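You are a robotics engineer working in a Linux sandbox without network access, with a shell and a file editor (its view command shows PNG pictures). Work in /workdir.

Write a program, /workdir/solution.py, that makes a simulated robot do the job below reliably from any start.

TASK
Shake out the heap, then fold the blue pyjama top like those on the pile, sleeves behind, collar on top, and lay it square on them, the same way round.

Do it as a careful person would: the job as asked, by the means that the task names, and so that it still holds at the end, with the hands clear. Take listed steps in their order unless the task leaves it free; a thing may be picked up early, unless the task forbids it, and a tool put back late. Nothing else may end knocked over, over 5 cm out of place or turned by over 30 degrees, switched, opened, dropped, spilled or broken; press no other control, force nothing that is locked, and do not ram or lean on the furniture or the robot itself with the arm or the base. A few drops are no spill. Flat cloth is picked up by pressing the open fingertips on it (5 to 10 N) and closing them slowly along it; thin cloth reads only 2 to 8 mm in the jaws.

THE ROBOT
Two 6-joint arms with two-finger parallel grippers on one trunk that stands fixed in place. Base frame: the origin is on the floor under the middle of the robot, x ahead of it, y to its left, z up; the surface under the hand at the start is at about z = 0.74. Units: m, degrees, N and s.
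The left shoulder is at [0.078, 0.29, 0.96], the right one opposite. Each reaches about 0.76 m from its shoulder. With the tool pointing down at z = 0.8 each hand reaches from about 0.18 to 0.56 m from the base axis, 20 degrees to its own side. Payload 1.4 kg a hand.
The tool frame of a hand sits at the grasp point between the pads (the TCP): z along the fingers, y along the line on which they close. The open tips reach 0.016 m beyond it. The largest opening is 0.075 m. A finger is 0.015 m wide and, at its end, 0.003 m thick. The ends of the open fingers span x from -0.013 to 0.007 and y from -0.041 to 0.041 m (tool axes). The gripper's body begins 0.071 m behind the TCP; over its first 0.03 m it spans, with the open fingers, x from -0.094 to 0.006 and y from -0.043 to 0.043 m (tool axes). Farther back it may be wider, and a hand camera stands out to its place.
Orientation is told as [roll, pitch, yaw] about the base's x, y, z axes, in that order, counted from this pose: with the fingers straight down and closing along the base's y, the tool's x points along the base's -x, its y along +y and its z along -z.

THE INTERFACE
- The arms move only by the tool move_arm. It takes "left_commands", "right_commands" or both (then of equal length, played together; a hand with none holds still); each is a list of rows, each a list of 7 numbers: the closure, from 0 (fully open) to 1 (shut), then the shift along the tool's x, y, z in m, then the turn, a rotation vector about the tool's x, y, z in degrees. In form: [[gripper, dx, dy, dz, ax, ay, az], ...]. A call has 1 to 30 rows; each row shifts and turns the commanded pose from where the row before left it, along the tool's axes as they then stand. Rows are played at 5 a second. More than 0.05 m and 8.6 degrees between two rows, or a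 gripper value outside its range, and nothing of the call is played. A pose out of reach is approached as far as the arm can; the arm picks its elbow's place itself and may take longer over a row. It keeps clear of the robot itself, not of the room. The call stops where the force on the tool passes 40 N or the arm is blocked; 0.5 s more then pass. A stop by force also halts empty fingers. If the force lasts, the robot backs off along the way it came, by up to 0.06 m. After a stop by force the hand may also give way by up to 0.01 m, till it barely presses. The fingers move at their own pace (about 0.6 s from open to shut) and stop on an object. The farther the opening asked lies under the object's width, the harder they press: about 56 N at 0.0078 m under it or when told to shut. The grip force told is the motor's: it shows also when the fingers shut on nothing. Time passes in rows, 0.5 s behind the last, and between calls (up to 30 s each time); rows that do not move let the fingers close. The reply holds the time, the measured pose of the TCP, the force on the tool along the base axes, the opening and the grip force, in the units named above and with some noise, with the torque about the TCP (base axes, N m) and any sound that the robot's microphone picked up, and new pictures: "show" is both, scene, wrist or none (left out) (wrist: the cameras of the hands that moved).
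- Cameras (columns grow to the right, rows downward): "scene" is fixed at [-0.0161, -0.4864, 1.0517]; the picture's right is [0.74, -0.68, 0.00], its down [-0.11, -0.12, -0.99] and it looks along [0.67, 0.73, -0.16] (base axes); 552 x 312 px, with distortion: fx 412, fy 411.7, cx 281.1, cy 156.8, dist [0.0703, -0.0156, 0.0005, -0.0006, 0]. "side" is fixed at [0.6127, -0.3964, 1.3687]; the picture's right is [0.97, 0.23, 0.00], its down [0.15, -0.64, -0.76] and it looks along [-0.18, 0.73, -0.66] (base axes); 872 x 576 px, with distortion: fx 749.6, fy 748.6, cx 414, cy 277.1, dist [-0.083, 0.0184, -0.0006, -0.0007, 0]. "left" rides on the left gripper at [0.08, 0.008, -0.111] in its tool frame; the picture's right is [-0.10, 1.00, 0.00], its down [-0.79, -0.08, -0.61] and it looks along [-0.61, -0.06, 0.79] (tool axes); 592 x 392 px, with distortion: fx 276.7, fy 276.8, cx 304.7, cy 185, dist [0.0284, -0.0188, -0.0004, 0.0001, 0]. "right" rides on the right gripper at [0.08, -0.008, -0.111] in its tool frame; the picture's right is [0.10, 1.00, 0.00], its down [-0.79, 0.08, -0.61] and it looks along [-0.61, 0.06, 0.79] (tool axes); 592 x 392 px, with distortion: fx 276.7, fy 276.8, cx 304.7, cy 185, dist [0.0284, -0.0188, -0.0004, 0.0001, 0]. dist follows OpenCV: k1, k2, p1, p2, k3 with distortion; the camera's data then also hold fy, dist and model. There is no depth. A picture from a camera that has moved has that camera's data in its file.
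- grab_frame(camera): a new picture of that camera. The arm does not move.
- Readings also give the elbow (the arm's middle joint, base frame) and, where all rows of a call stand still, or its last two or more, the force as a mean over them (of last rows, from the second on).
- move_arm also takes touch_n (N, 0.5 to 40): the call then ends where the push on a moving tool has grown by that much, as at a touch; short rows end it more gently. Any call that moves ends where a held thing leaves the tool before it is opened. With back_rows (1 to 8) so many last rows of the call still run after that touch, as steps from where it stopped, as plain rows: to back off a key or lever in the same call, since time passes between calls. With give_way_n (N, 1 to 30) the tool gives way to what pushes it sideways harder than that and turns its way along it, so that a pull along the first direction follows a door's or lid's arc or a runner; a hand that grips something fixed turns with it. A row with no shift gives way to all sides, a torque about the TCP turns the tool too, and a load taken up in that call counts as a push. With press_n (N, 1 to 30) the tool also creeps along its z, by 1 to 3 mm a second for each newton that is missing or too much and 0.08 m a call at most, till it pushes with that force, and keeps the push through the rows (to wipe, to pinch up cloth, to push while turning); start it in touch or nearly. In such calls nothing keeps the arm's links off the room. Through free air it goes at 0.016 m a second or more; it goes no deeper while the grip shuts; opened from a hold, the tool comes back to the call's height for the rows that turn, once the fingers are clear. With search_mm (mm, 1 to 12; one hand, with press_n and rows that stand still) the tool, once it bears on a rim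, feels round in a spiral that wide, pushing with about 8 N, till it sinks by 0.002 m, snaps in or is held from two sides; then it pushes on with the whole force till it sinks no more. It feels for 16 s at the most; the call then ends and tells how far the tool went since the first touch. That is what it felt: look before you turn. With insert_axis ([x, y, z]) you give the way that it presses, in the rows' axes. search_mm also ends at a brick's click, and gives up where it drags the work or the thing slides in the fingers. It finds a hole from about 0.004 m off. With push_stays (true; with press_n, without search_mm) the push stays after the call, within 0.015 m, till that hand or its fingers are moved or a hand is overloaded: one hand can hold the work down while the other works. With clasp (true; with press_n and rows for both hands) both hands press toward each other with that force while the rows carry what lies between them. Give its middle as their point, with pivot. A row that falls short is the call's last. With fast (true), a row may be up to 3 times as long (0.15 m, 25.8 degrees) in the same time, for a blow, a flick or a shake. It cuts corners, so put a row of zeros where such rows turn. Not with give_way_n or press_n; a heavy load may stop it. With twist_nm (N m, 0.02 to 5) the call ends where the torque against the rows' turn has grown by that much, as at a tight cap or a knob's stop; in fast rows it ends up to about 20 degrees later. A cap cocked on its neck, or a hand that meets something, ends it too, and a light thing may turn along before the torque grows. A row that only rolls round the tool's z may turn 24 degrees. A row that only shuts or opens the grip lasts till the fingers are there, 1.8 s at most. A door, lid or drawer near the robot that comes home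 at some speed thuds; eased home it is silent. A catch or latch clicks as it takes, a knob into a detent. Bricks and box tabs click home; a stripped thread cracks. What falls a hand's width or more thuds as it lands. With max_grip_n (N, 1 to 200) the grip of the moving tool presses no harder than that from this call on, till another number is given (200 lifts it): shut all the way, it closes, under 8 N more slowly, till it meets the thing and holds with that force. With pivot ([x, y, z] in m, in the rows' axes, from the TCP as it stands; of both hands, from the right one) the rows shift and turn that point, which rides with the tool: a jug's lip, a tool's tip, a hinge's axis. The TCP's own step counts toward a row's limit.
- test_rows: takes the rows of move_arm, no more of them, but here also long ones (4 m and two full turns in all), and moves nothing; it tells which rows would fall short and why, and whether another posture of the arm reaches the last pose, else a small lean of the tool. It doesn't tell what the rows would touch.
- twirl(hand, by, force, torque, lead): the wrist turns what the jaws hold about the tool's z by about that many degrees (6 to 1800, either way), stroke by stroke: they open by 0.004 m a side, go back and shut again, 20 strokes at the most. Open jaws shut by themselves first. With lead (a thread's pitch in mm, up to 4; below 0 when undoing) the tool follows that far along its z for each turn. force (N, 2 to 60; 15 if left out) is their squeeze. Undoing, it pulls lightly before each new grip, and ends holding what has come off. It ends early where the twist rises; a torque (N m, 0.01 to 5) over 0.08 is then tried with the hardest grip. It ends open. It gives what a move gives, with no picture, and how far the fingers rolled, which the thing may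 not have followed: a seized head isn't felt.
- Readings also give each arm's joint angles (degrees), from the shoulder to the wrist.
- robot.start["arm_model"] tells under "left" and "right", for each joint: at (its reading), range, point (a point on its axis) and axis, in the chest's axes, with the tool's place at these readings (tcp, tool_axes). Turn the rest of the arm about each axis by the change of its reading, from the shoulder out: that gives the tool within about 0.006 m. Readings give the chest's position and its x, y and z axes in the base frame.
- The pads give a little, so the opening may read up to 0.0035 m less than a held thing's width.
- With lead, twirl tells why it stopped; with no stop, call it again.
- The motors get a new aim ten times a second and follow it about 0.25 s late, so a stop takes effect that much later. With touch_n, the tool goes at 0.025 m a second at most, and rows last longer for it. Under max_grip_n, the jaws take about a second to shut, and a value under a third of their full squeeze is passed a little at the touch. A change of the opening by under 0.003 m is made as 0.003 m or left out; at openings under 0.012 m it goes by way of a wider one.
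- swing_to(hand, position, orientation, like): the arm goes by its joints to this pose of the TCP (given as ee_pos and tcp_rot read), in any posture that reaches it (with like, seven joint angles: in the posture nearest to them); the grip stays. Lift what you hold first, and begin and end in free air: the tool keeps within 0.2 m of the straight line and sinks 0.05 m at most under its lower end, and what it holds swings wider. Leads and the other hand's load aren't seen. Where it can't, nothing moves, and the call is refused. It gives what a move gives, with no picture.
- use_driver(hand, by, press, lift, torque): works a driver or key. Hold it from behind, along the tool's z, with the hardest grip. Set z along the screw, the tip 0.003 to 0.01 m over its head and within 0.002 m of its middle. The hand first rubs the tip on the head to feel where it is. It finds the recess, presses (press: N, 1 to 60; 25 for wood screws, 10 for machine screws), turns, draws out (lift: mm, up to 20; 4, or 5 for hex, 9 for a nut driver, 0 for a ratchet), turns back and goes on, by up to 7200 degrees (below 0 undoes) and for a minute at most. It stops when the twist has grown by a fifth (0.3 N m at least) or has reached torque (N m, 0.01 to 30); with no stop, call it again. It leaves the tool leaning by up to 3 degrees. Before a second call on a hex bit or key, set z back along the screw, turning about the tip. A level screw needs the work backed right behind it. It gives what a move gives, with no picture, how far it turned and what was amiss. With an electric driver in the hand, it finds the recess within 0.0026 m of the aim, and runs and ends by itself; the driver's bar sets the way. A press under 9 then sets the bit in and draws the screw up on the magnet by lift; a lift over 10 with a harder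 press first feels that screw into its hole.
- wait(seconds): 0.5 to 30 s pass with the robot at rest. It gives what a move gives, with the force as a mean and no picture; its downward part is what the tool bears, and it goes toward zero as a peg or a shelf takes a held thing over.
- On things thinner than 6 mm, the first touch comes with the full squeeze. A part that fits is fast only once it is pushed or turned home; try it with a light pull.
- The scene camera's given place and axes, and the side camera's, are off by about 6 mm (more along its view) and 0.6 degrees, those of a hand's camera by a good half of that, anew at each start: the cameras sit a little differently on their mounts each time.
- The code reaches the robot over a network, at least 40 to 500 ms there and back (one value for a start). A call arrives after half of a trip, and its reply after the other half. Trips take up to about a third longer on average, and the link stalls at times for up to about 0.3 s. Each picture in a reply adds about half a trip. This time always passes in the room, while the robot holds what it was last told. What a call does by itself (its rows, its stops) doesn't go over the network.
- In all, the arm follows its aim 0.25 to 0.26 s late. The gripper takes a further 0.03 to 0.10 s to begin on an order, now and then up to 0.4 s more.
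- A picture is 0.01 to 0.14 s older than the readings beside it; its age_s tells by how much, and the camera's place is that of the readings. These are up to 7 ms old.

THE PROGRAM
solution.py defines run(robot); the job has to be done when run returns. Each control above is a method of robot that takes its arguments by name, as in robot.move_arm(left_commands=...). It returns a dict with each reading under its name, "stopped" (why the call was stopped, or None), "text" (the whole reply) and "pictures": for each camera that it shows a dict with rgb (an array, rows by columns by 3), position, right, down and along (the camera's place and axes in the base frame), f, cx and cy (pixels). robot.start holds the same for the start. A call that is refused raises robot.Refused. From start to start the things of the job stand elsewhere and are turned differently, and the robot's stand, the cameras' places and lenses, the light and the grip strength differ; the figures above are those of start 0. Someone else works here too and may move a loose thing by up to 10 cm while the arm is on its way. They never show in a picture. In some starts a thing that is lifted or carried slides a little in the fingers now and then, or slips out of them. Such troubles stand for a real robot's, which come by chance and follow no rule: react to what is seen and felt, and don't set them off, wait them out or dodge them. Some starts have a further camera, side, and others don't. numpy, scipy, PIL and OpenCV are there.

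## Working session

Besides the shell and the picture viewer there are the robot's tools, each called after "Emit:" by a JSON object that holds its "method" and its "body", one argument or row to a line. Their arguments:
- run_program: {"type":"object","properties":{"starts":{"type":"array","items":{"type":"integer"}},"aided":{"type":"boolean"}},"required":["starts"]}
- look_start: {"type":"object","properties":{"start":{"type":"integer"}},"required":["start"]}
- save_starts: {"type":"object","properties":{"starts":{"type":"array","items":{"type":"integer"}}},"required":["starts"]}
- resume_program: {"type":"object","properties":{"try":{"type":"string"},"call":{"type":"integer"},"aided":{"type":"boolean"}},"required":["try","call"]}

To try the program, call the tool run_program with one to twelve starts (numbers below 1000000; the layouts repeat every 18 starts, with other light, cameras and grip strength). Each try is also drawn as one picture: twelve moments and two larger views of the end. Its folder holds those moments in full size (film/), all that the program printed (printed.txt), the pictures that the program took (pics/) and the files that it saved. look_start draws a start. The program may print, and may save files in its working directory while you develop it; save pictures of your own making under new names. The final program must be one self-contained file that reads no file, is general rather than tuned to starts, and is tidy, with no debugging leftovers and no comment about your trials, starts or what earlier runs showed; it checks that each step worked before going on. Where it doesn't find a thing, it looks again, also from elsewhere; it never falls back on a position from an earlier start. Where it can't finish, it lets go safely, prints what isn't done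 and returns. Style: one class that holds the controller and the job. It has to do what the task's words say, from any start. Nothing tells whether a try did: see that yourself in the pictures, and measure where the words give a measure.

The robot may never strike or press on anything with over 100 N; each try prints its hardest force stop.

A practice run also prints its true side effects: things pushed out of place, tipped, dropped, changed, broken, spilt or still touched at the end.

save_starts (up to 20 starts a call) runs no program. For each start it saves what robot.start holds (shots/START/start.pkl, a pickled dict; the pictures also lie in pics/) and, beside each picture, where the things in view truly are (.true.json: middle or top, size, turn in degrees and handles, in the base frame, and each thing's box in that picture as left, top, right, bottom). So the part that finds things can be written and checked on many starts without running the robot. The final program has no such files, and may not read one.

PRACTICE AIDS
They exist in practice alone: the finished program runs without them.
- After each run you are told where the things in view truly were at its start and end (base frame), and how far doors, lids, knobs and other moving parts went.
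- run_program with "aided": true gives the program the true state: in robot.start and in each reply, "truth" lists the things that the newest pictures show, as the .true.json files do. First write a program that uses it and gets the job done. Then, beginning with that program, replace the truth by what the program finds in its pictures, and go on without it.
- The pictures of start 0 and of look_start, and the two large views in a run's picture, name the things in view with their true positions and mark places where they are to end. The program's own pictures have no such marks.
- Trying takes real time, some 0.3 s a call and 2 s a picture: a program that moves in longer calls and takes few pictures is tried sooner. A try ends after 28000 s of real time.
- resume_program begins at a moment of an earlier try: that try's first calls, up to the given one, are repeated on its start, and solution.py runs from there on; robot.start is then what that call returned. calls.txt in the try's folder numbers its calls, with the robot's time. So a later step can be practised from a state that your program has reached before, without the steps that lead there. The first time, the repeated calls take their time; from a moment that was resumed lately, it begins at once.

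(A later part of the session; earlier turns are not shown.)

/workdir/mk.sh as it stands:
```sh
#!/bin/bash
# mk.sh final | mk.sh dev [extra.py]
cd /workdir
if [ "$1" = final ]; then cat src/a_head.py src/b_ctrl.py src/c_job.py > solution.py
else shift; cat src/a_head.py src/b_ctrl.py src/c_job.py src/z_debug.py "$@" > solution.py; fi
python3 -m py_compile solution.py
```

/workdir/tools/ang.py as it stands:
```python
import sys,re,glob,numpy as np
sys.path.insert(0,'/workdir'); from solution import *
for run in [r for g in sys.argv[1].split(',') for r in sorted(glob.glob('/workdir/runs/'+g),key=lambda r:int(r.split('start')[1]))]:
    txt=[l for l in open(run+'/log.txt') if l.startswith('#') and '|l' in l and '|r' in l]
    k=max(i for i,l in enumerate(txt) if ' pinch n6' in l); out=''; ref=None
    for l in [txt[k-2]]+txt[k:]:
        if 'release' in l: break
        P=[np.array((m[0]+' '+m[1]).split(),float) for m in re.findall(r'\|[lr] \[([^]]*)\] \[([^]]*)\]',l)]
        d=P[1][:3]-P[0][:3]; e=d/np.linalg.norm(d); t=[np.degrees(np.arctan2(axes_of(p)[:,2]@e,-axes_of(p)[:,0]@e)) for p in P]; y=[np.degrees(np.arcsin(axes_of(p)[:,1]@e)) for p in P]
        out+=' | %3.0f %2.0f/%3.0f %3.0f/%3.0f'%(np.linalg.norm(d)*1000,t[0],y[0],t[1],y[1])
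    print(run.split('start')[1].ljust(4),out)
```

```bash
cd /workdir && cat src/z_debug.py && ./mk.sh dev && ls runs | tail -15
```

```text
# ================= DEV ONLY =================
import pickle, time, sys
np.set_printoptions(precision=3, suppress=True, linewidth=200)
def brief(t):
    return ' '.join(f"{k}={t[k]:.3f}" for k in t if k not in ('errors', 'edges') and t[k] not in (1.0, -1.0, 0.0))
class Dev(Folder):
    def __init__(s, robot):
        super().__init__(robot); s.log = []; s.n = 0; s.truth = robot.start.get('truth'); s.dry = type(robot).__name__ == 'Fake'
    def who(s):
        f = sys._getframe(2); out = []
        while f and len(out) < 4:
            if f.f_code.co_name not in ('move', 'follow', 'stay', 'look_from', 'run', 'do_job', 'main', '<module>') and f.f_code.co_filename == __file__: out.append(f.f_code.co_name)
            f = f.f_back
        return out
    def shot(s, tag, cams=('side',)):
        if s.dry: return
        for c in cams:
            try: r = s.robot.grab_frame(camera=c)
            except s.robot.Refused: continue
            if r.get('truth'): s.truth = r['truth']
            if c in r['pictures']: cv2.imwrite(f'v_{s.n:03d}_{tag}_{c}.jpg', r['pictures'][c]['rgb'][:, :, ::-1])
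    def thing(s, n):
        return next((t for t in s.truth or [] if n in t['name']), None)
    def tell(s, tag, cams=('side', 'scene')):
        s.n += 1; s.shot(tag, cams)
        if s.dry: return
        T = s.thing('blue')
        if T: print('  TELL', s.n, tag, T.get('own_corners'), 'neck', T.get('neck'), 'top', T.get('top_z'), 'corners', T.get('corners'))
        for c in ('green', 'red'):
            T = s.thing(c)
            if T: print('     ', c, T['centre'], T['yaw'] + 90)
    def move(s, ways, closure=None, step=0.044, rest=0, **o):
        tr = s.spaced(ways, step, 8.5); st = s.strain(tr, 1); who = s.who(); s.n += 1
        ok = super().move(ways, closure, step, rest, **o)
        out = f"#{s.n} {s.reading['time_s']:.0f}s {who[0][:8] if who else ''} n{len(st)}"
        if st.max() > 14: out += f" STRAIN {st.max():.0f}@{np.unravel_index(st.argmax(), st.shape)}".replace('np.int64', '')
        for h in ways:
            m = s.measured(h); out += f" |{h[0]} {m[:3]} {m[3:].round()} e{((m - s.aim[h])[:3] * 1000).round()} F{s.reading[h + '_wrist_force'][2]:.0f} w{s.opening(h) * 1000:.1f}"
            if 'press_n' in o: out += f" T{axes_of(m)[:, 0] @ s.reading[h + '_wrist_torque']:.2f}"
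        if not ok: out += f" STOP {s.reading.get('stopped')} {[(k, s.reading[k]) for k in s.reading if 'reach' in k]}"
        print(out)
        if who and (who[0] == 'carry' and 'fold_sides_onto_pile' in who or who[0] == 'shake_and_fold_across' or (who[0] == 'pinch' and s.holding)):
            s.shot(who[0][:5], ('side', 'scene'))
            T = s.thing('blue')
            if T and who[0] == 'carry': print('      hem', T.get('own_corners', [])[:2], 'slv', T.get('own_corners', [])[2:], 'neck', T.get('neck'))
        return ok
    def snap(s):
        if s.dry: return [{'hand': h} for h in HANDS]
        V = super().snap(); s.log.append(('views', s.n, V, s.errors))
        for v in V: cv2.imwrite(f"v_{s.n:03d}_look_{v['hand']}.jpg", v['rgb'][:, :, ::-1])
        return V
    def mismatch(s, views, colour, top, spots):
        if s.dry: return 0
        m = super().mismatch(views, colour, top, spots); print(f'   mismatch {colour} {m:.3f}'); return m
    def slide_pile(s, goal):
        s.pushed = 1; print('  SLIDE', middle_of(s.pile), round(s.pile['heading']), '->', middle_of(goal), round(goal['heading'])); super().slide_pile(goal)
    def find_laid_top(s):
        t = super().find_laid_top(); s.tell('back' if getattr(s, 'laid', 0) else 'laid'); s.laid = 1; return t
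    def lies_neatly(s, top):
        if s.dry: return True
        ok = super().lies_neatly(top); print('  NEAT', ok, (np.percentile(cloth_coordinates(s.pile, top['edges']), (1, 99), axis=1) - [[s.pile['crease'], -HALF_WIDTH], [LENGTH, HALF_WIDTH]]).ravel(), round(top['heading'] - s.pile['heading'], 1), s.height_error); return ok
    def find_pile(s, middle, heading, views=()):
        s.want = placed(folded(), middle, heading); return super().find_pile(middle, heading, views)
    def find_halved_top(s, expected):
        s.want = expected; return super().find_halved_top(expected)
    def locate(s, views, colour, top, spread, turn, calibrate=False):
        if s.dry: return s.robot.locate(s, colour, s.want if colour == 'green' or 0.744 < top['z'] < 0.77 else top, calibrate)
        t = super().locate(views, colour, top, spread, turn, calibrate); s.log.append(('locate', s.n, colour, dict(t), top))
        print('  SEE', colour, brief(t), 'mid', middle_of(t), *([np.degrees(v[:6]).round(1) for v in t['errors'].values()] if calibrate and 'errors' in t else []))
        if s.truth is not None:
            s.shot('see'); T = s.thing(colour)
            if T: print('  TRUE', *(f'{k}={T[k]}' for k in ('centre', 'yaw', 'neck') if k in T), T.get('own_corners', '')[:2], 'neck seen', point_on(t, 0.434, 0))
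        return t
def run(robot):
    b = Dev(robot); t = time.time(); out = sys.stdout
    if not b.dry: sys.stdout = open('log.txt', 'w', buffering=1)
    V = globals().get('VAR', {}).get(tuple(robot.start['left_ee_pos']), {}); print('VARIANT', V); globals().update({**DEFAULTS, **V})
    try: b.do_job()
    except (RuntimeError, robot.Refused) as problem: print('Not done:', problem); print('Not done:', problem, file=out); b.let_go()
    finally:
        sys.stdout = out
        b.shot('end', ('side', 'scene')); pickle.dump(b.log, open('log.pkl', 'wb')); print('real', round(time.time() - t))
DEFAULTS = {k: v for k, v in globals().items() if k.isupper()}
018_start23
018_start24
018_start9
019_start1002
019_start11
019_start16
019_start17
019_start18
019_start19
019_start21
019_start23
019_start24
019_start4
019_start8
019_start9
```

Emit:
{"method": "run_program", "body": {
  "starts": [9,11,19,21,23,1002,16,17,24,14,13,7],
  "aided": true
}}

```text
start 9: the program ran to its end; ended at 168 s after 99 calls; force stops 0; side effects: none; picture: runs/020_start9/film.png
truly, at the start (base frame, m): blue pyjama top middle [0.499, 0.022, 0.742], its own corners (two of the hem, then the upper outer ends) [[0.268, 0.19, 0.742], [0.267, -0.143, 0.742], [0.612, -0.231, 0.743], [0.615, 0.274, 0.743]], the middle of its top edge [0.702, 0.021, 0.742], 100% lying open; folded green pyjama top middle [0.49, -0.398, 0.771], turned -87.0 degrees; folded red pyjama top middle [0.489, -0.394, 0.75], turned -90.0 degrees
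truly, at the end (base frame, m): blue pyjama top middle [0.464, -0.394, 0.795], its own corners (two of the hem, then the upper outer ends) [[0.564, -0.346, 0.783], [0.557, -0.388, 0.783], [0.463, -0.348, 0.782], [0.505, -0.424, 0.793]], the middle of its top edge [0.575, -0.381, 0.789], 27% lying open; folded green pyjama top middle [0.48, -0.388, 0.771], turned -85.0 degrees; folded red pyjama top middle [0.48, -0.384, 0.75], turned -84.0 degrees; bathroom door lever middle [0.089, -0.719, 1.021], turned to -0.0 degrees (shut 0.0, open 40.0)
truly, parts that move: bathroom door lever turns from 0 (shut) to 40 (open) degrees: -0 at the start, -0 to -0 on the way, -0 at the end
real 1324

start 11: the program ran to its end; ended at 167 s after 99 calls; force stops 0; side effects: none; picture: runs/020_start11/film.png
truly, at the start (base frame, m): blue pyjama top middle [0.506, 0.033, 0.742], its own corners (two of the hem, then the upper outer ends) [[0.271, 0.194, 0.742], [0.278, -0.139, 0.742], [0.626, -0.217, 0.743], [0.613, 0.287, 0.741]], the middle of its top edge [0.709, 0.037, 0.742], 100% lying open; folded green pyjama top middle [0.513, -0.405, 0.771], turned -100.0 degrees; folded red pyjama top middle [0.511, -0.405, 0.75], turned -103.0 degrees
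truly, at the end (base frame, m): blue pyjama top middle [0.499, -0.396, 0.794], its own corners (two of the hem, then the upper outer ends) [[0.61, -0.357, 0.783], [0.615, -0.414, 0.783], [0.53, -0.342, 0.783], [0.499, -0.438, 0.791]], the middle of its top edge [0.598, -0.386, 0.788], 25% lying open; folded green pyjama top middle [0.51, -0.396, 0.771], turned -96.0 degrees; folded red pyjama top middle [0.507, -0.403, 0.75], turned -96.0 degrees
real 1429

start 19: the program ran to its end; ended at 171 s after 99 calls; force stops 0; side effects: none; picture: runs/020_start19/film.png
truly, at the start (base frame, m): blue pyjama top middle [0.414, -0.014, 0.742], its own corners (two of the hem, then the upper outer ends) [[0.175, 0.141, 0.742], [0.191, -0.191, 0.742], [0.541, -0.26, 0.743], [0.516, 0.244, 0.742]], the middle of its top edge [0.617, -0.004, 0.742], 100% lying open; folded green pyjama top middle [0.366, -0.41, 0.771], turned -111.0 degrees; folded red pyjama top middle [0.364, -0.403, 0.75], turned -114.0 degrees
truly, at the end (base frame, m): blue pyjama top middle [0.353, -0.402, 0.795], its own corners (two of the hem, then the upper outer ends) [[0.443, -0.412, 0.783], [0.448, -0.455, 0.783], [0.409, -0.351, 0.783], [0.374, -0.439, 0.795]], the middle of its top edge [0.458, -0.445, 0.792], 27% lying open; folded green pyjama top middle [0.363, -0.407, 0.771], turned -109.0 degrees; folded red pyjama top middle [0.36, -0.407, 0.75], turned -113.0 degrees
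real 1464

start 21: the program ran to its end; ended at 148 s after 99 calls; force stops 0; side effects: none; picture: runs/020_start21/film.png
truly, at the start (base frame, m): blue pyjama top middle [0.418, 0.044, 0.742], its own corners (two of the hem, then the upper outer ends) [[0.191, 0.216, 0.742], [0.182, -0.117, 0.742], [0.526, -0.212, 0.743], [0.539, 0.293, 0.743]], the middle of its top edge [0.621, 0.038, 0.742], 100% lying open; folded green pyjama top middle [0.365, -0.395, 0.771], turned -97.0 degrees; folded red pyjama top middle [0.363, -0.398, 0.75], turned -100.0 degrees
truly, at the end (base frame, m): blue pyjama top middle [0.349, -0.384, 0.796], its own corners (two of the hem, then the upper outer ends) [[0.454, -0.379, 0.783], [0.427, -0.397, 0.783], [0.379, -0.327, 0.783], [0.388, -0.41, 0.799]], the middle of its top edge [0.457, -0.411, 0.786], 26% lying open; folded green pyjama top middle [0.366, -0.388, 0.771], turned -99.0 degrees; folded red pyjama top middle [0.361, -0.398, 0.75], turned -100.0 degrees
real 1236

start 23: the program ran to its end; ended at 185 s after 99 calls; force stops 0; side effects: none; picture: runs/020_start23/film.png
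truly, at the start (base frame, m): blue pyjama top middle [0.447, -0.032, 0.742], its own corners (two of the hem, then the upper outer ends) [[0.217, 0.136, 0.742], [0.214, -0.197, 0.742], [0.56, -0.286, 0.743], [0.564, 0.219, 0.743]], the middle of its top edge [0.65, -0.034, 0.742], 100% lying open; folded green pyjama top middle [0.446, -0.448, 0.771], turned -86.0 degrees; folded red pyjama top middle [0.446, -0.443, 0.75], turned -89.0 degrees
truly, at the end (base frame, m): blue pyjama top middle [0.423, -0.438, 0.795], its own corners (two of the hem, then the upper outer ends) [[0.525, -0.41, 0.783], [0.53, -0.457, 0.783], [0.45, -0.386, 0.783], [0.453, -0.463, 0.792]], the middle of its top edge [0.535, -0.437, 0.794], 26% lying open; folded green pyjama top middle [0.436, -0.441, 0.771], turned -85.0 degrees; folded red pyjama top middle [0.442, -0.443, 0.75], turned -89.0 degrees
real 1369

start 1002: the program ran to its end; ended at 174 s after 99 calls; force stops 0; side effects: none; picture: runs/020_start1002/film.png
truly, at the start (base frame, m): blue pyjama top middle [0.411, 0.009, 0.742], its own corners (two of the hem, then the upper outer ends) [[0.187, 0.185, 0.742], [0.173, -0.148, 0.742], [0.515, -0.248, 0.743], [0.536, 0.256, 0.743]], the middle of its top edge [0.614, 0.0, 0.742], 100% lying open; folded green pyjama top middle [0.338, -0.496, 0.771], turned -100.0 degrees; folded red pyjama top middle [0.337, -0.497, 0.75], turned -102.0 degrees
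truly, at the end (base frame, m): blue pyjama top middle [0.318, -0.487, 0.794], its own corners (two of the hem, then the upper outer ends) [[0.419, -0.474, 0.783], [0.41, -0.509, 0.783], [0.369, -0.437, 0.783], [0.341, -0.528, 0.791]], the middle of its top edge [0.425, -0.52, 0.79], 27% lying open; folded green pyjama top middle [0.338, -0.491, 0.771], turned -102.0 degrees; folded red pyjama top middle [0.332, -0.496, 0.75], turned -105.0 degrees
real 1391

start 16: the program ran to its end; ended at 183 s after 99 calls; force stops 0; side effects: none; picture: runs/020_start16/film.png
truly, at the start (base frame, m): blue pyjama top middle [0.403, -0.03, 0.742], its own corners (two of the hem, then the upper outer ends) [[0.172, 0.137, 0.742], [0.171, -0.196, 0.742], [0.517, -0.283, 0.743], [0.518, 0.222, 0.743]], the middle of its top edge [0.606, -0.031, 0.742], 100% lying open; folded green pyjama top middle [0.337, -0.51, 0.771], turned -102.0 degrees; folded red pyjama top middle [0.335, -0.51, 0.75], turned -104.0 degrees
truly, at the end (base frame, m): blue pyjama top middle [0.325, -0.501, 0.795], its own corners (two of the hem, then the upper outer ends) [[0.424, -0.503, 0.783], [0.419, -0.55, 0.783], [0.378, -0.454, 0.782], [0.33, -0.542, 0.791]], the middle of its top edge [0.428, -0.534, 0.789], 26% lying open; folded green pyjama top middle [0.332, -0.502, 0.771], turned -103.0 degrees; folded red pyjama top middle [0.326, -0.509, 0.75], turned -104.0 degrees
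real 1413

start 17: the program ran to its end; ended at 144 s after 86 calls; force stops 0; side effects: none; picture: runs/020_start17/film.png
truly, at the start (base frame, m): blue pyjama top middle [0.45, 0.125, 0.742], its own corners (two of the hem, then the upper outer ends) [[0.222, 0.295, 0.742], [0.216, -0.038, 0.742], [0.56, -0.13, 0.743], [0.569, 0.375, 0.743]], the middle of its top edge [0.653, 0.121, 0.742], 100% lying open; folded green pyjama top middle [0.417, -0.326, 0.771], turned -123.0 degrees; folded red pyjama top middle [0.415, -0.318, 0.75], turned -125.0 degrees
truly, at the end (base frame, m): blue pyjama top middle [0.4, -0.314, 0.797], its own corners (two of the hem, then the upper outer ends) [[0.504, -0.343, 0.783], [0.488, -0.365, 0.783], [0.448, -0.282, 0.783], [0.396, -0.369, 0.796]], the middle of its top edge [0.485, -0.375, 0.795], 25% lying open; folded green pyjama top middle [0.417, -0.325, 0.771], turned -123.0 degrees; folded red pyjama top middle [0.415, -0.317, 0.75], turned -126.0 degrees
real 1280

start 24: the program ran to its end; ended at 188 s after 103 calls; force stops 0; side effects: none; picture: runs/020_start24/film.png
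truly, at the start (base frame, m): blue pyjama top middle [0.409, 0.086, 0.742], its own corners (two of the hem, then the upper outer ends) [[0.17, 0.242, 0.742], [0.186, -0.091, 0.742], [0.536, -0.161, 0.743], [0.512, 0.344, 0.743]], the middle of its top edge [0.612, 0.096, 0.742], 100% lying open; folded green pyjama top middle [0.333, -0.392, 0.771], turned -86.0 degrees; folded red pyjama top middle [0.333, -0.386, 0.75], turned -89.0 degrees
truly, at the end (base frame, m): blue pyjama top middle [0.327, -0.394, 0.795], its own corners (two of the hem, then the upper outer ends) [[0.438, -0.354, 0.783], [0.42, -0.407, 0.783], [0.337, -0.349, 0.783], [0.376, -0.424, 0.791]], the middle of its top edge [0.434, -0.383, 0.788], 27% lying open; folded green pyjama top middle [0.343, -0.388, 0.771], turned -84.0 degrees; folded red pyjama top middle [0.346, -0.39, 0.75], turned -89.0 degrees
truly, parts that move: bathroom door lever turns from 0 (shut) to 40 (open) degrees: -0 at the start, -0 to -0 on the way, -0 at the end
real 1416

start 14: the program ran to its end; ended at 181 s after 99 calls; force stops 0; side effects: none; picture: runs/020_start14/film.png
truly, at the start (base frame, m): blue pyjama top middle [0.469, -0.07, 0.742], its own corners (two of the hem, then the upper outer ends) [[0.241, 0.101, 0.742], [0.234, -0.232, 0.742], [0.578, -0.325, 0.743], [0.589, 0.179, 0.743]], the middle of its top edge [0.672, -0.075, 0.742], 100% lying open; folded green pyjama top middle [0.458, -0.477, 0.771], turned -110.0 degrees; folded red pyjama top middle [0.457, -0.47, 0.75], turned -113.0 degrees
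truly, at the end (base frame, m): blue pyjama top middle [0.425, -0.462, 0.794], its own corners (two of the hem, then the upper outer ends) [[0.541, -0.461, 0.783], [0.513, -0.508, 0.783], [0.449, -0.425, 0.783], [0.468, -0.477, 0.785]], the middle of its top edge [0.53, -0.483, 0.789], 27% lying open; folded green pyjama top middle [0.439, -0.46, 0.771], turned -107.0 degrees; folded red pyjama top middle [0.435, -0.463, 0.75], turned -108.0 degrees
real 1472

start 13: the program ran to its end; ended at 182 s after 99 calls; force stops 0; side effects: none; picture: runs/020_start13/film.png
truly, at the start (base frame, m): blue pyjama top middle [0.474, 0.042, 0.742], its own corners (two of the hem, then the upper outer ends) [[0.245, 0.211, 0.742], [0.241, -0.122, 0.742], [0.586, -0.212, 0.743], [0.592, 0.293, 0.743]], the middle of its top edge [0.677, 0.039, 0.742], 100% lying open; folded green pyjama top middle [0.461, -0.388, 0.771], turned -70.0 degrees; folded red pyjama top middle [0.458, -0.383, 0.75], turned -73.0 degrees
truly, at the end (base frame, m): blue pyjama top middle [0.458, -0.374, 0.796], its own corners (two of the hem, then the upper outer ends) [[0.537, -0.297, 0.783], [0.564, -0.354, 0.783], [0.459, -0.333, 0.783], [0.502, -0.401, 0.805]], the middle of its top edge [0.553, -0.325, 0.789], 26% lying open; folded green pyjama top middle [0.466, -0.373, 0.771], turned -66.0 degrees; folded red pyjama top middle [0.463, -0.38, 0.75], turned -66.0 degrees
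real 1374

start 7: the program ran to its end; ended at 165 s after 99 calls; force stops 0; side effects: none; picture: runs/020_start7/film.png
truly, at the start (base frame, m): blue pyjama top middle [0.419, 0.032, 0.742], its own corners (two of the hem, then the upper outer ends) [[0.189, 0.2, 0.742], [0.187, -0.133, 0.742], [0.531, -0.221, 0.743], [0.535, 0.283, 0.743]], the middle of its top edge [0.622, 0.031, 0.742], 100% lying open; folded green pyjama top middle [0.349, -0.405, 0.771], turned -81.0 degrees; folded red pyjama top middle [0.349, -0.396, 0.75], turned -84.0 degrees
truly, at the end (base frame, m): blue pyjama top middle [0.33, -0.406, 0.794], its own corners (two of the hem, then the upper outer ends) [[0.434, -0.349, 0.783], [0.442, -0.403, 0.783], [0.356, -0.342, 0.785], [0.337, -0.439, 0.79]], the middle of its top edge [0.434, -0.391, 0.797], 26% lying open; folded green pyjama top middle [0.356, -0.4, 0.771], turned -80.0 degrees; folded red pyjama top middle [0.359, -0.397, 0.75], turned -84.0 degrees
real 1359
```

```bash
cd /workdir; grep -H -E "NEAT|STOP|Not done" runs/020_start*/log.txt | cut -c1-230; cat tools/top.py; python3 tools/top.py 'runs/020_start*' last; python3 tools/cross.py 'runs/020_start*'
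```

```text
runs/020_start1002/log.txt:  NEAT True [-0.015 -0.009 -0.004 -0.001] 0.4 {'left': np.float64(0.00458185386016674), 'right': np.float64(0.009481390431848591)}
runs/020_start11/log.txt:  NEAT True [-0.004 -0.001  0.009  0.008] 3.4 {'left': np.float64(-0.0030741664726388063), 'right': np.float64(0.004943833772638517)}
runs/020_start13/log.txt:  NEAT True [-0.003 -0.012 -0.     0.006] -0.1 {'left': np.float64(0.0014619411623842948), 'right': np.float64(0.00595694444240602)}
runs/020_start14/log.txt:  NEAT True [-0.002 -0.008  0.002  0.015] 3.4 {'left': np.float64(0.0013597127469238135), 'right': np.float64(0.004240483214688173)}
runs/020_start16/log.txt:  NEAT True [-0.    -0.009  0.004  0.001] -0.7 {'left': np.float64(0.001271090170142375), 'right': np.float64(0.004773637950617693)}
runs/020_start17/log.txt:  NEAT True [-0.021 -0.007 -0.021 -0.007] -1.0 {'left': np.float64(0.006223852565886312), 'right': np.float64(-0.0034296489530895036)}
runs/020_start19/log.txt:  NEAT True [-0.007  0.002  0.012  0.005] 0.3 {'left': np.float64(0.007534288346377371), 'right': np.float64(0.006588204460785008)}
runs/020_start21/log.txt:  NEAT True [-0.01  -0.001 -0.005  0.006] -2.0 {'left': np.float64(0.005671547264070709), 'right': np.float64(-0.002195184749769541)}
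runs/020_start23/log.txt:  NEAT True [-0.003 -0.007  0.004  0.006] -1.5 {'left': np.float64(0.0006410694323422117), 'right': np.float64(0.004248060554433497)}
runs/020_start24/log.txt:  NEAT True [-0.007 -0.015 -0.014  0.002] -1.5 {'left': np.float64(0.0024366031334815963), 'right': np.float64(0.0001458169315863289)}
runs/020_start7/log.txt:  NEAT True [-0.012 -0.01  -0.014  0.001] -3.1 {'left': np.float64(0.00030715616664467316), 'right': np.float64(-0.006641609959399664)}
runs/020_start9/log.txt:  NEAT True [-0.009 -0.005 -0.001  0.008] 1.8 {'left': np.float64(0.0008001026701299763), 'right': np.float64(0.00022356995102168487)}
# top.py 'runs-glob' [which: laid|last] : rectified views of the result, with the true green rectangle
import sys,re,glob,pickle,cv2,numpy as np
sys.path.insert(0,'/workdir'); import solution as S
from solution import *
which=sys.argv[2] if len(sys.argv)>2 else 'laid'; ims=[]; N=400; c=0.00085
for run in [r for g in sys.argv[1].split(',') for r in sorted(glob.glob('/workdir/runs/'+g),key=lambda r:int(r.split('start')[1]))]:
    L=pickle.load(open(run+'/log.pkl','rb')); txt=open(run+'/log.txt').read().split('\n')
    idx=[i for i,e in enumerate(L) if e[0]=='locate' and e[2]=='blue' and e[3]['z']>0.77]
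    if not idx: print(run,'none'); continue
    i=idx[0] if which=='laid' else idx[-1]; e=[x for x in L[:i] if x[0]=='views'][-1]; v=[v for v in e[2] if v['hand']=='right'][0]
    P=[x for x in L[:idx[0]] if x[0]=='locate' and x[2]=='green'][-1][3]
    if which!='laid': P=L[i][3]
    m,h=middle_of(P),P['heading']
    a,l=np.meshgrid((N/2-np.arange(N))*c,(N/2-np.arange(N))*c,indexing='ij'); g=m+a[...,None]*unit(h)+l[...,None]*unit(h+90)
    pl,fr=Folder.camera_of(v,e[3]['right']); loc=(np.dstack([g,np.full((N,N),0.792)])-pl)@fr
    px=cv2.projectPoints(loc.reshape(-1,3),np.zeros(3),np.zeros(3),*v['lens'])[0].reshape(N,N,2).astype(np.float32)
    im=cv2.remap(v['rgb'][:,:,::-1].copy(),px,None,cv2.INTER_CUBIC)
    cv2.rectangle(im,(int(N/2-.0945/c),int(N/2-.1145/c)),(int(N/2+.0945/c),int(N/2+.1145/c)),(0,0,255),1)
    cv2.putText(im,run.split('/')[-1],(4,16),0,0.5,(0,255,255),1); ims.append(im)
ims+=[0*ims[0]]*(-len(ims)%4); cv2.imwrite('/workdir/tmp/a.png',np.vstack([np.hstack(ims[i:i+4]) for i in range(0,len(ims),4)]))Traceback (most recent call last):
  File "/workdir/tools/top.py", line 20, in <module>
    ims+=[0*ims[0]]*(-len(ims)%4); cv2.imwrite('/workdir/tmp/a.png',np.vstack([np.hstack(ims[i:i+4]) for i in range(0,len(ims),4)]))
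            ~~~^^^
IndexError: list index out of range
Traceback (most recent call last):
  File "/workdir/tools/cross.py", line 22, in <module>
    ims+=[0*ims[0]]*(-len(ims)%3); cv2.imwrite('/workdir/tmp/a.png',np.vstack([np.hstack(ims[i:i+3]) for i in range(0,len(ims),3)]))
            ~~~^^^
IndexError: list index out of range
```

View /workdir/tmp/a.png

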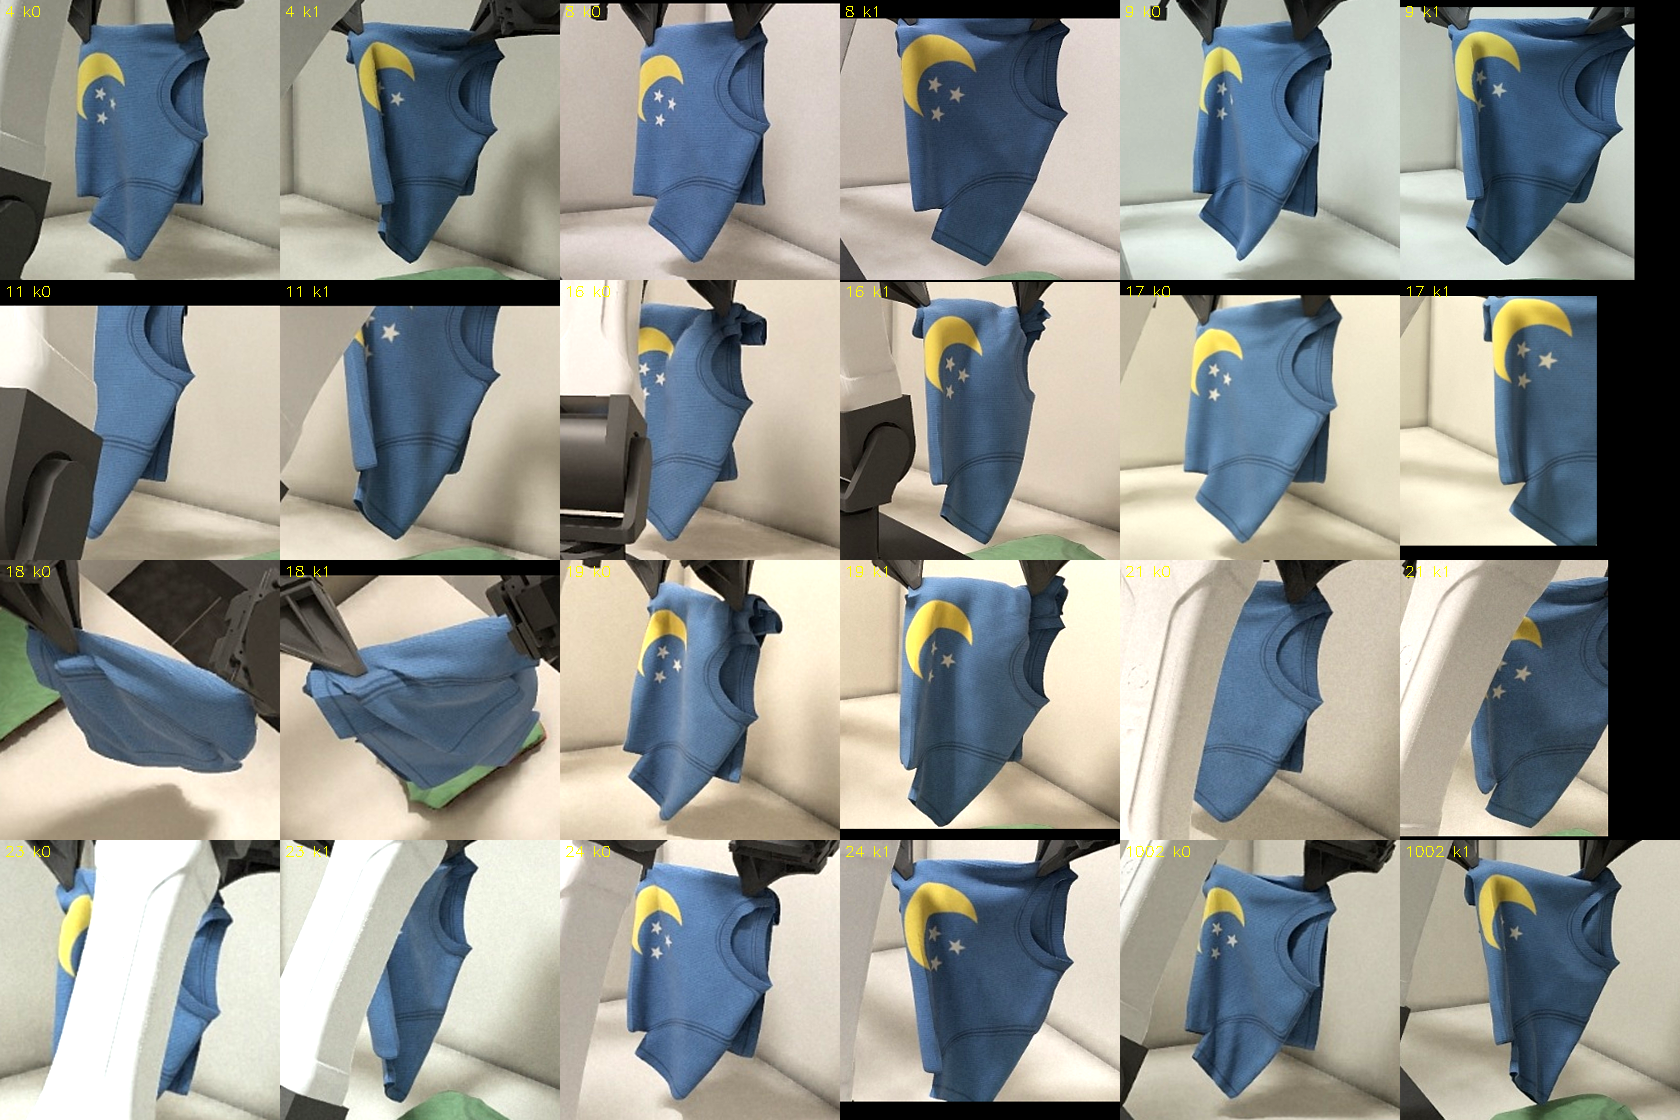

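```bash
cd /workdir && python3 tools/top.py '020_start*' last
```

```text
(no output)
```

View /workdir/tmp/a.png

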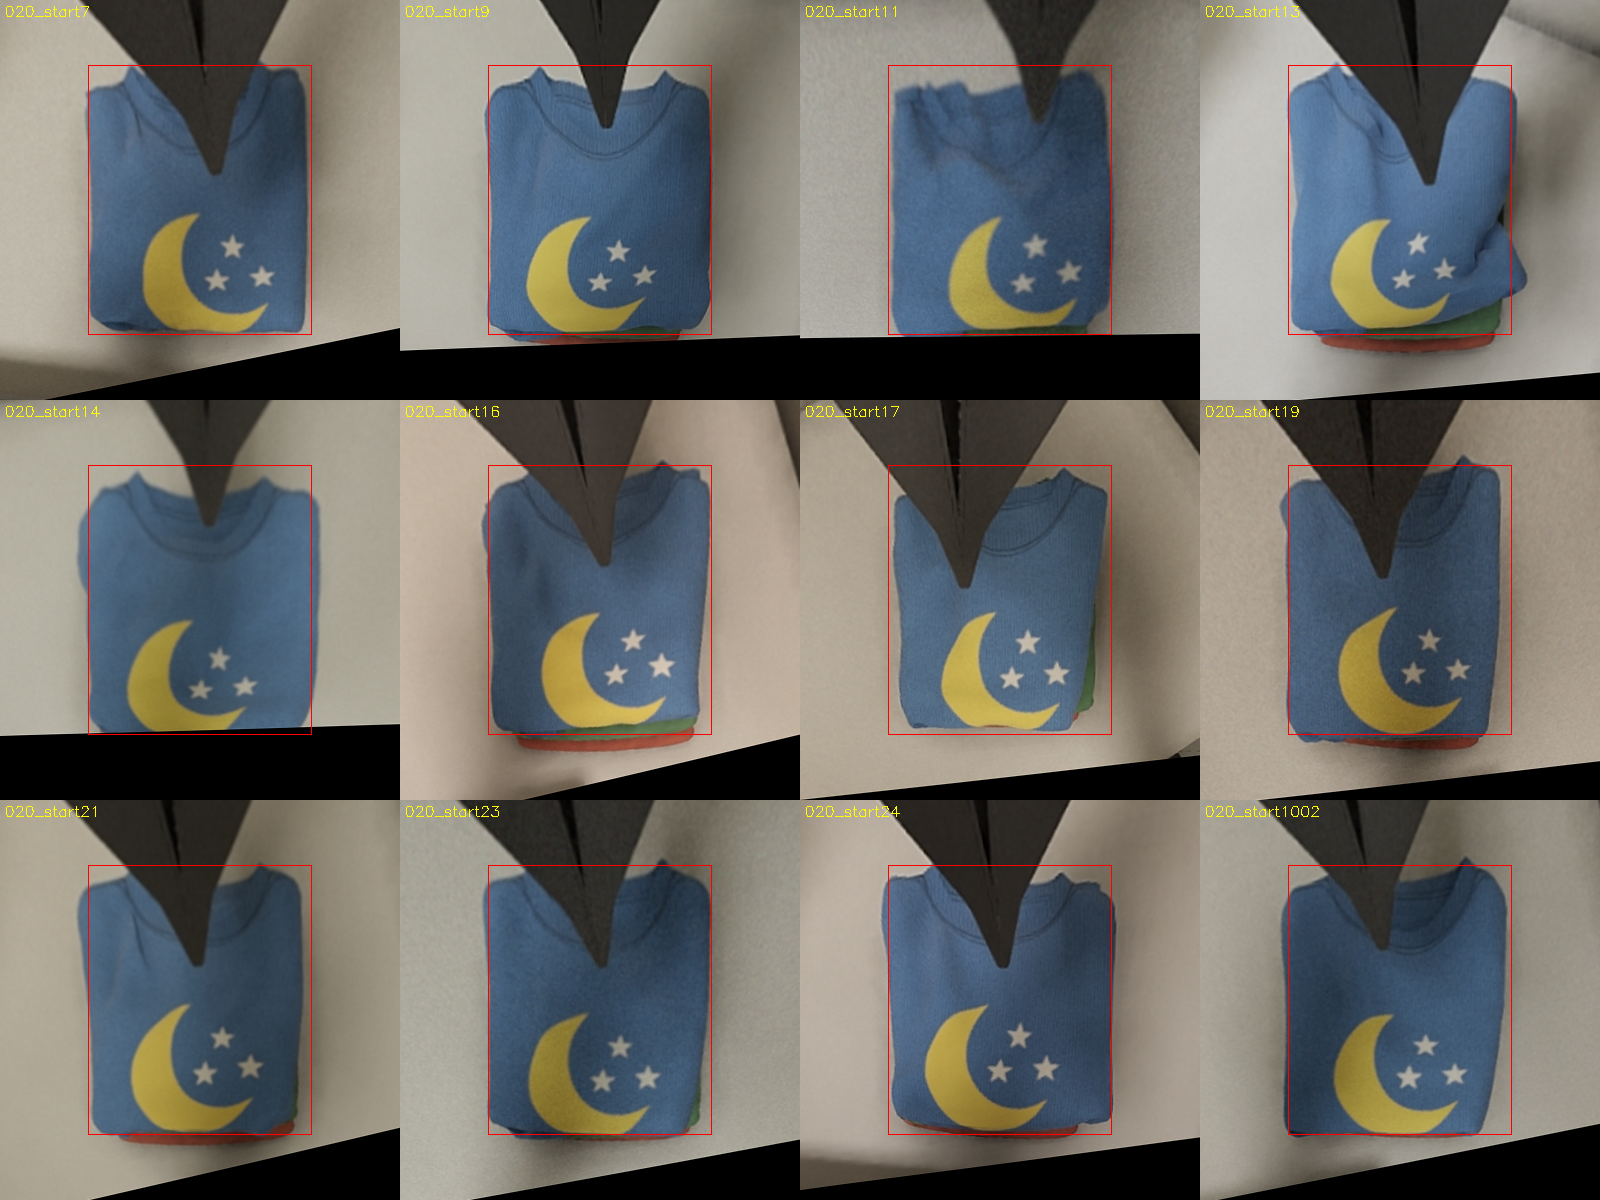

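```bash
cd /workdir && python3 tools/hang.py '020_start*' 0,1; cat tools/hang.py; python3 tools/ang.py '020_start*'
```

```text
# hang.py glob k cam : picture after the k-th carry of the second lift
import sys,glob,re,cv2,numpy as np
def crop(f,size,name):
    im=cv2.imread(f)
    if im is None: return np.zeros((size,size,3),np.uint8)
    b=im.astype(int); m=((b[...,0]-b[...,2])>20).astype(np.uint8); m=cv2.erode(m,np.ones((3,3))); ys,xs=np.nonzero(m)
    if len(xs)<100: return np.zeros((size,size,3),np.uint8)
    cx,cy=(xs.min()+xs.max())//2,(ys.min()+ys.max())//2; r=max(np.ptp(xs),np.ptp(ys))//2+20
    p=cv2.copyMakeBorder(im,r,r,r,r,cv2.BORDER_CONSTANT); c=cv2.resize(p[cy:cy+2*r,cx:cx+2*r],(size,size),interpolation=cv2.INTER_CUBIC)
    c=np.clip(c*1.4,0,255).astype(np.uint8); cv2.putText(c,name,(4,16),0,0.5,(0,255,255),1); return c
ims=[]; size=280
for run in sorted(glob.glob('/workdir/runs/'+sys.argv[1]),key=lambda r:int(r.split('start')[1])):
    fs=sorted(glob.glob(run+'/v_*_carry_scene.jpg'))
    for k in map(int,sys.argv[2].split(',')):
        ims.append(crop(fs[k].replace('scene',sys.argv[3] if len(sys.argv)>3 else 'scene') if k<len(fs) else '',size,run.split('start')[1]+' k%d'%k))
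ims+=[0*ims[0]]*(-len(ims)%6); cv2.imwrite('/workdir/tmp/a.png',np.vstack([np.hstack(ims[i:i+6]) for i in range(0,len(ims),6)]))
7     | 153 34/ -3  -8/ -3 | 151 38/ -1  -8/ -1 | 140 37/ -3 -11/ -3 | 157 37/  3 -10/  3 | 163 34/  2  -9/  4 | 163 30/ -3  12/ -0 | 151 13/  2  11/  6 | 150 12/  1   6/  3 | 147 22/  5  -5/  3 | 151 15/  1 -12/  2
9     | 152 35/ -3 -20/ -2 | 149 36/  1 -23/  1 | 135 38/  0 -25/ -1 | 157 40/  1 -21/  1 | 163 37/ -1 -22/  1 | 157 34/  0  -7/ -0 | 153 25/  2   8/  6 | 149 25/  0   6/ -0 | 148 26/ -2  -8/  0 | 149 27/ -1 -10/  2
11    | 153 36/ -4 -21/ -3 | 147 36/ -0 -25/ -0 | 133 36/ -4 -27/ -4 | 155 38/  2 -24/  3 | 160 34/  3 -23/  5 | 161 34/  2 -13/ -2 | 152 29/  2  18/  3 | 146 33/ -2  10/  1 | 142 28/ -2  -2/  1 | 146 24/  0  -2/  5
13    | 150 35/ -3 -18/ -1 | 150 36/  0 -21/  1 | 136 37/  0 -23/  1 | 158 39/ -0 -20/  2 | 162 35/ -0 -20/  1 | 155 33/ -2  -0/ -0 | 149 24/  3  14/  8 | 150 26/  1   9/  3 | 152 25/  1  -7/  2 | 149 25/  0  -6/  1
14    | 158 34/ -1 -29/  2 | 146 34/  0 -33/  0 | 125 38/ -0 -34/ -0 | 156 41/  2 -28/  2 | 164 38/  1 -28/ -0 | 159 41/  2 -16/ -3 | 153 25/  3   7/  6 | 151 29/  0   1/  3 | 142 25/  0  -6/  1 | 146 28/ -0 -13/  3
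16    | 154 34/ -2  -4/  7 | 148 36/ -2  -5/  7 | 139 37/ -2  -5/  7 | 154 38/ -0  -4/  9 | 160 33/  4  -3/  4 | 157 31/  1  11/ -1 | 150 18/ -0   6/  5 | 149 16/  2   6/  3 | 151 22/  5   0/  1 | 145 13/  2  -5/  0
17    | 153 37/ -2  -9/  1 | 148 38/  0 -10/  2 | 134 37/ -1 -14/  1 | 156 37/  2 -12/  4 | 164 32/  5 -11/  6 | 163 35/  0  -5/ -1 | 163 23/  3   2/  4 | 138 28/ -1  -1/ -4 | 134 29/ -3 -12/ -5 | 148 25/ -1 -13/ -1
19    | 154 36/ -4  -0/ -2 | 151 37/ -0  -0/  2 | 141 37/ -0  -3/  1 | 157 37/  0  -2/  3 | 163 34/  2  -2/  2 | 160 32/ -1  13/ -3 | 150 23/  1   5/  5 | 149 19/  1   3/  2 | 147 21/  0  -3/  2 | 153 23/  1  -1/  0
21    | 155 32/ -3  -4/ -2 | 149 37/  1  -1/  0 | 136 37/  2  -3/  1 | 153 38/  0  -2/  0 | 160 34/  1  -3/  2 | 154 32/ -2  12/ -2 | 149 25/  5   8/  5 | 147 17/  1   2/  2 | 143 19/ -0  -6/  2 | 146 24/  0  -2/ -1
23    | 157 33/ -1 -10/ -0 | 149 35/  0 -11/  0 | 137 37/  0 -11/ -1 | 155 38/  3  -9/  3 | 163 33/  1 -11/  3 | 154 32/ -2   9/ -2 | 153 20/  2   8/  3 | 148 13/  3   4/  3 | 149 20/  2 -11/  3 | 150 24/  1  -9/ -1
24    | 154 34/ -3 -10/ -2 | 150 37/ -0 -10/  1 | 136 37/ -1 -13/ -0 | 157 39/  1 -10/  3 | 163 34/  1  -9/  3 | 159 33/ -3   3/ -1 | 149 13/  2   8/  5 | 150 14/  3   6/  2 | 148 20/  5  -7/  4 | 149 15/  1 -14/  1
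1002  | 156 35/ -0  -2/  1 | 151 36/  1  -3/  0 | 138 37/  0  -5/ -1 | 156 39/  2  -2/  2 | 164 34/  3  -3/  4 | 154 33/  1   7/ -2 | 146 16/  5   9/  6 | 153 13/  2   4/  3 | 153 20/  2  -4/  2 | 147 14/  1  -7/ -1
```

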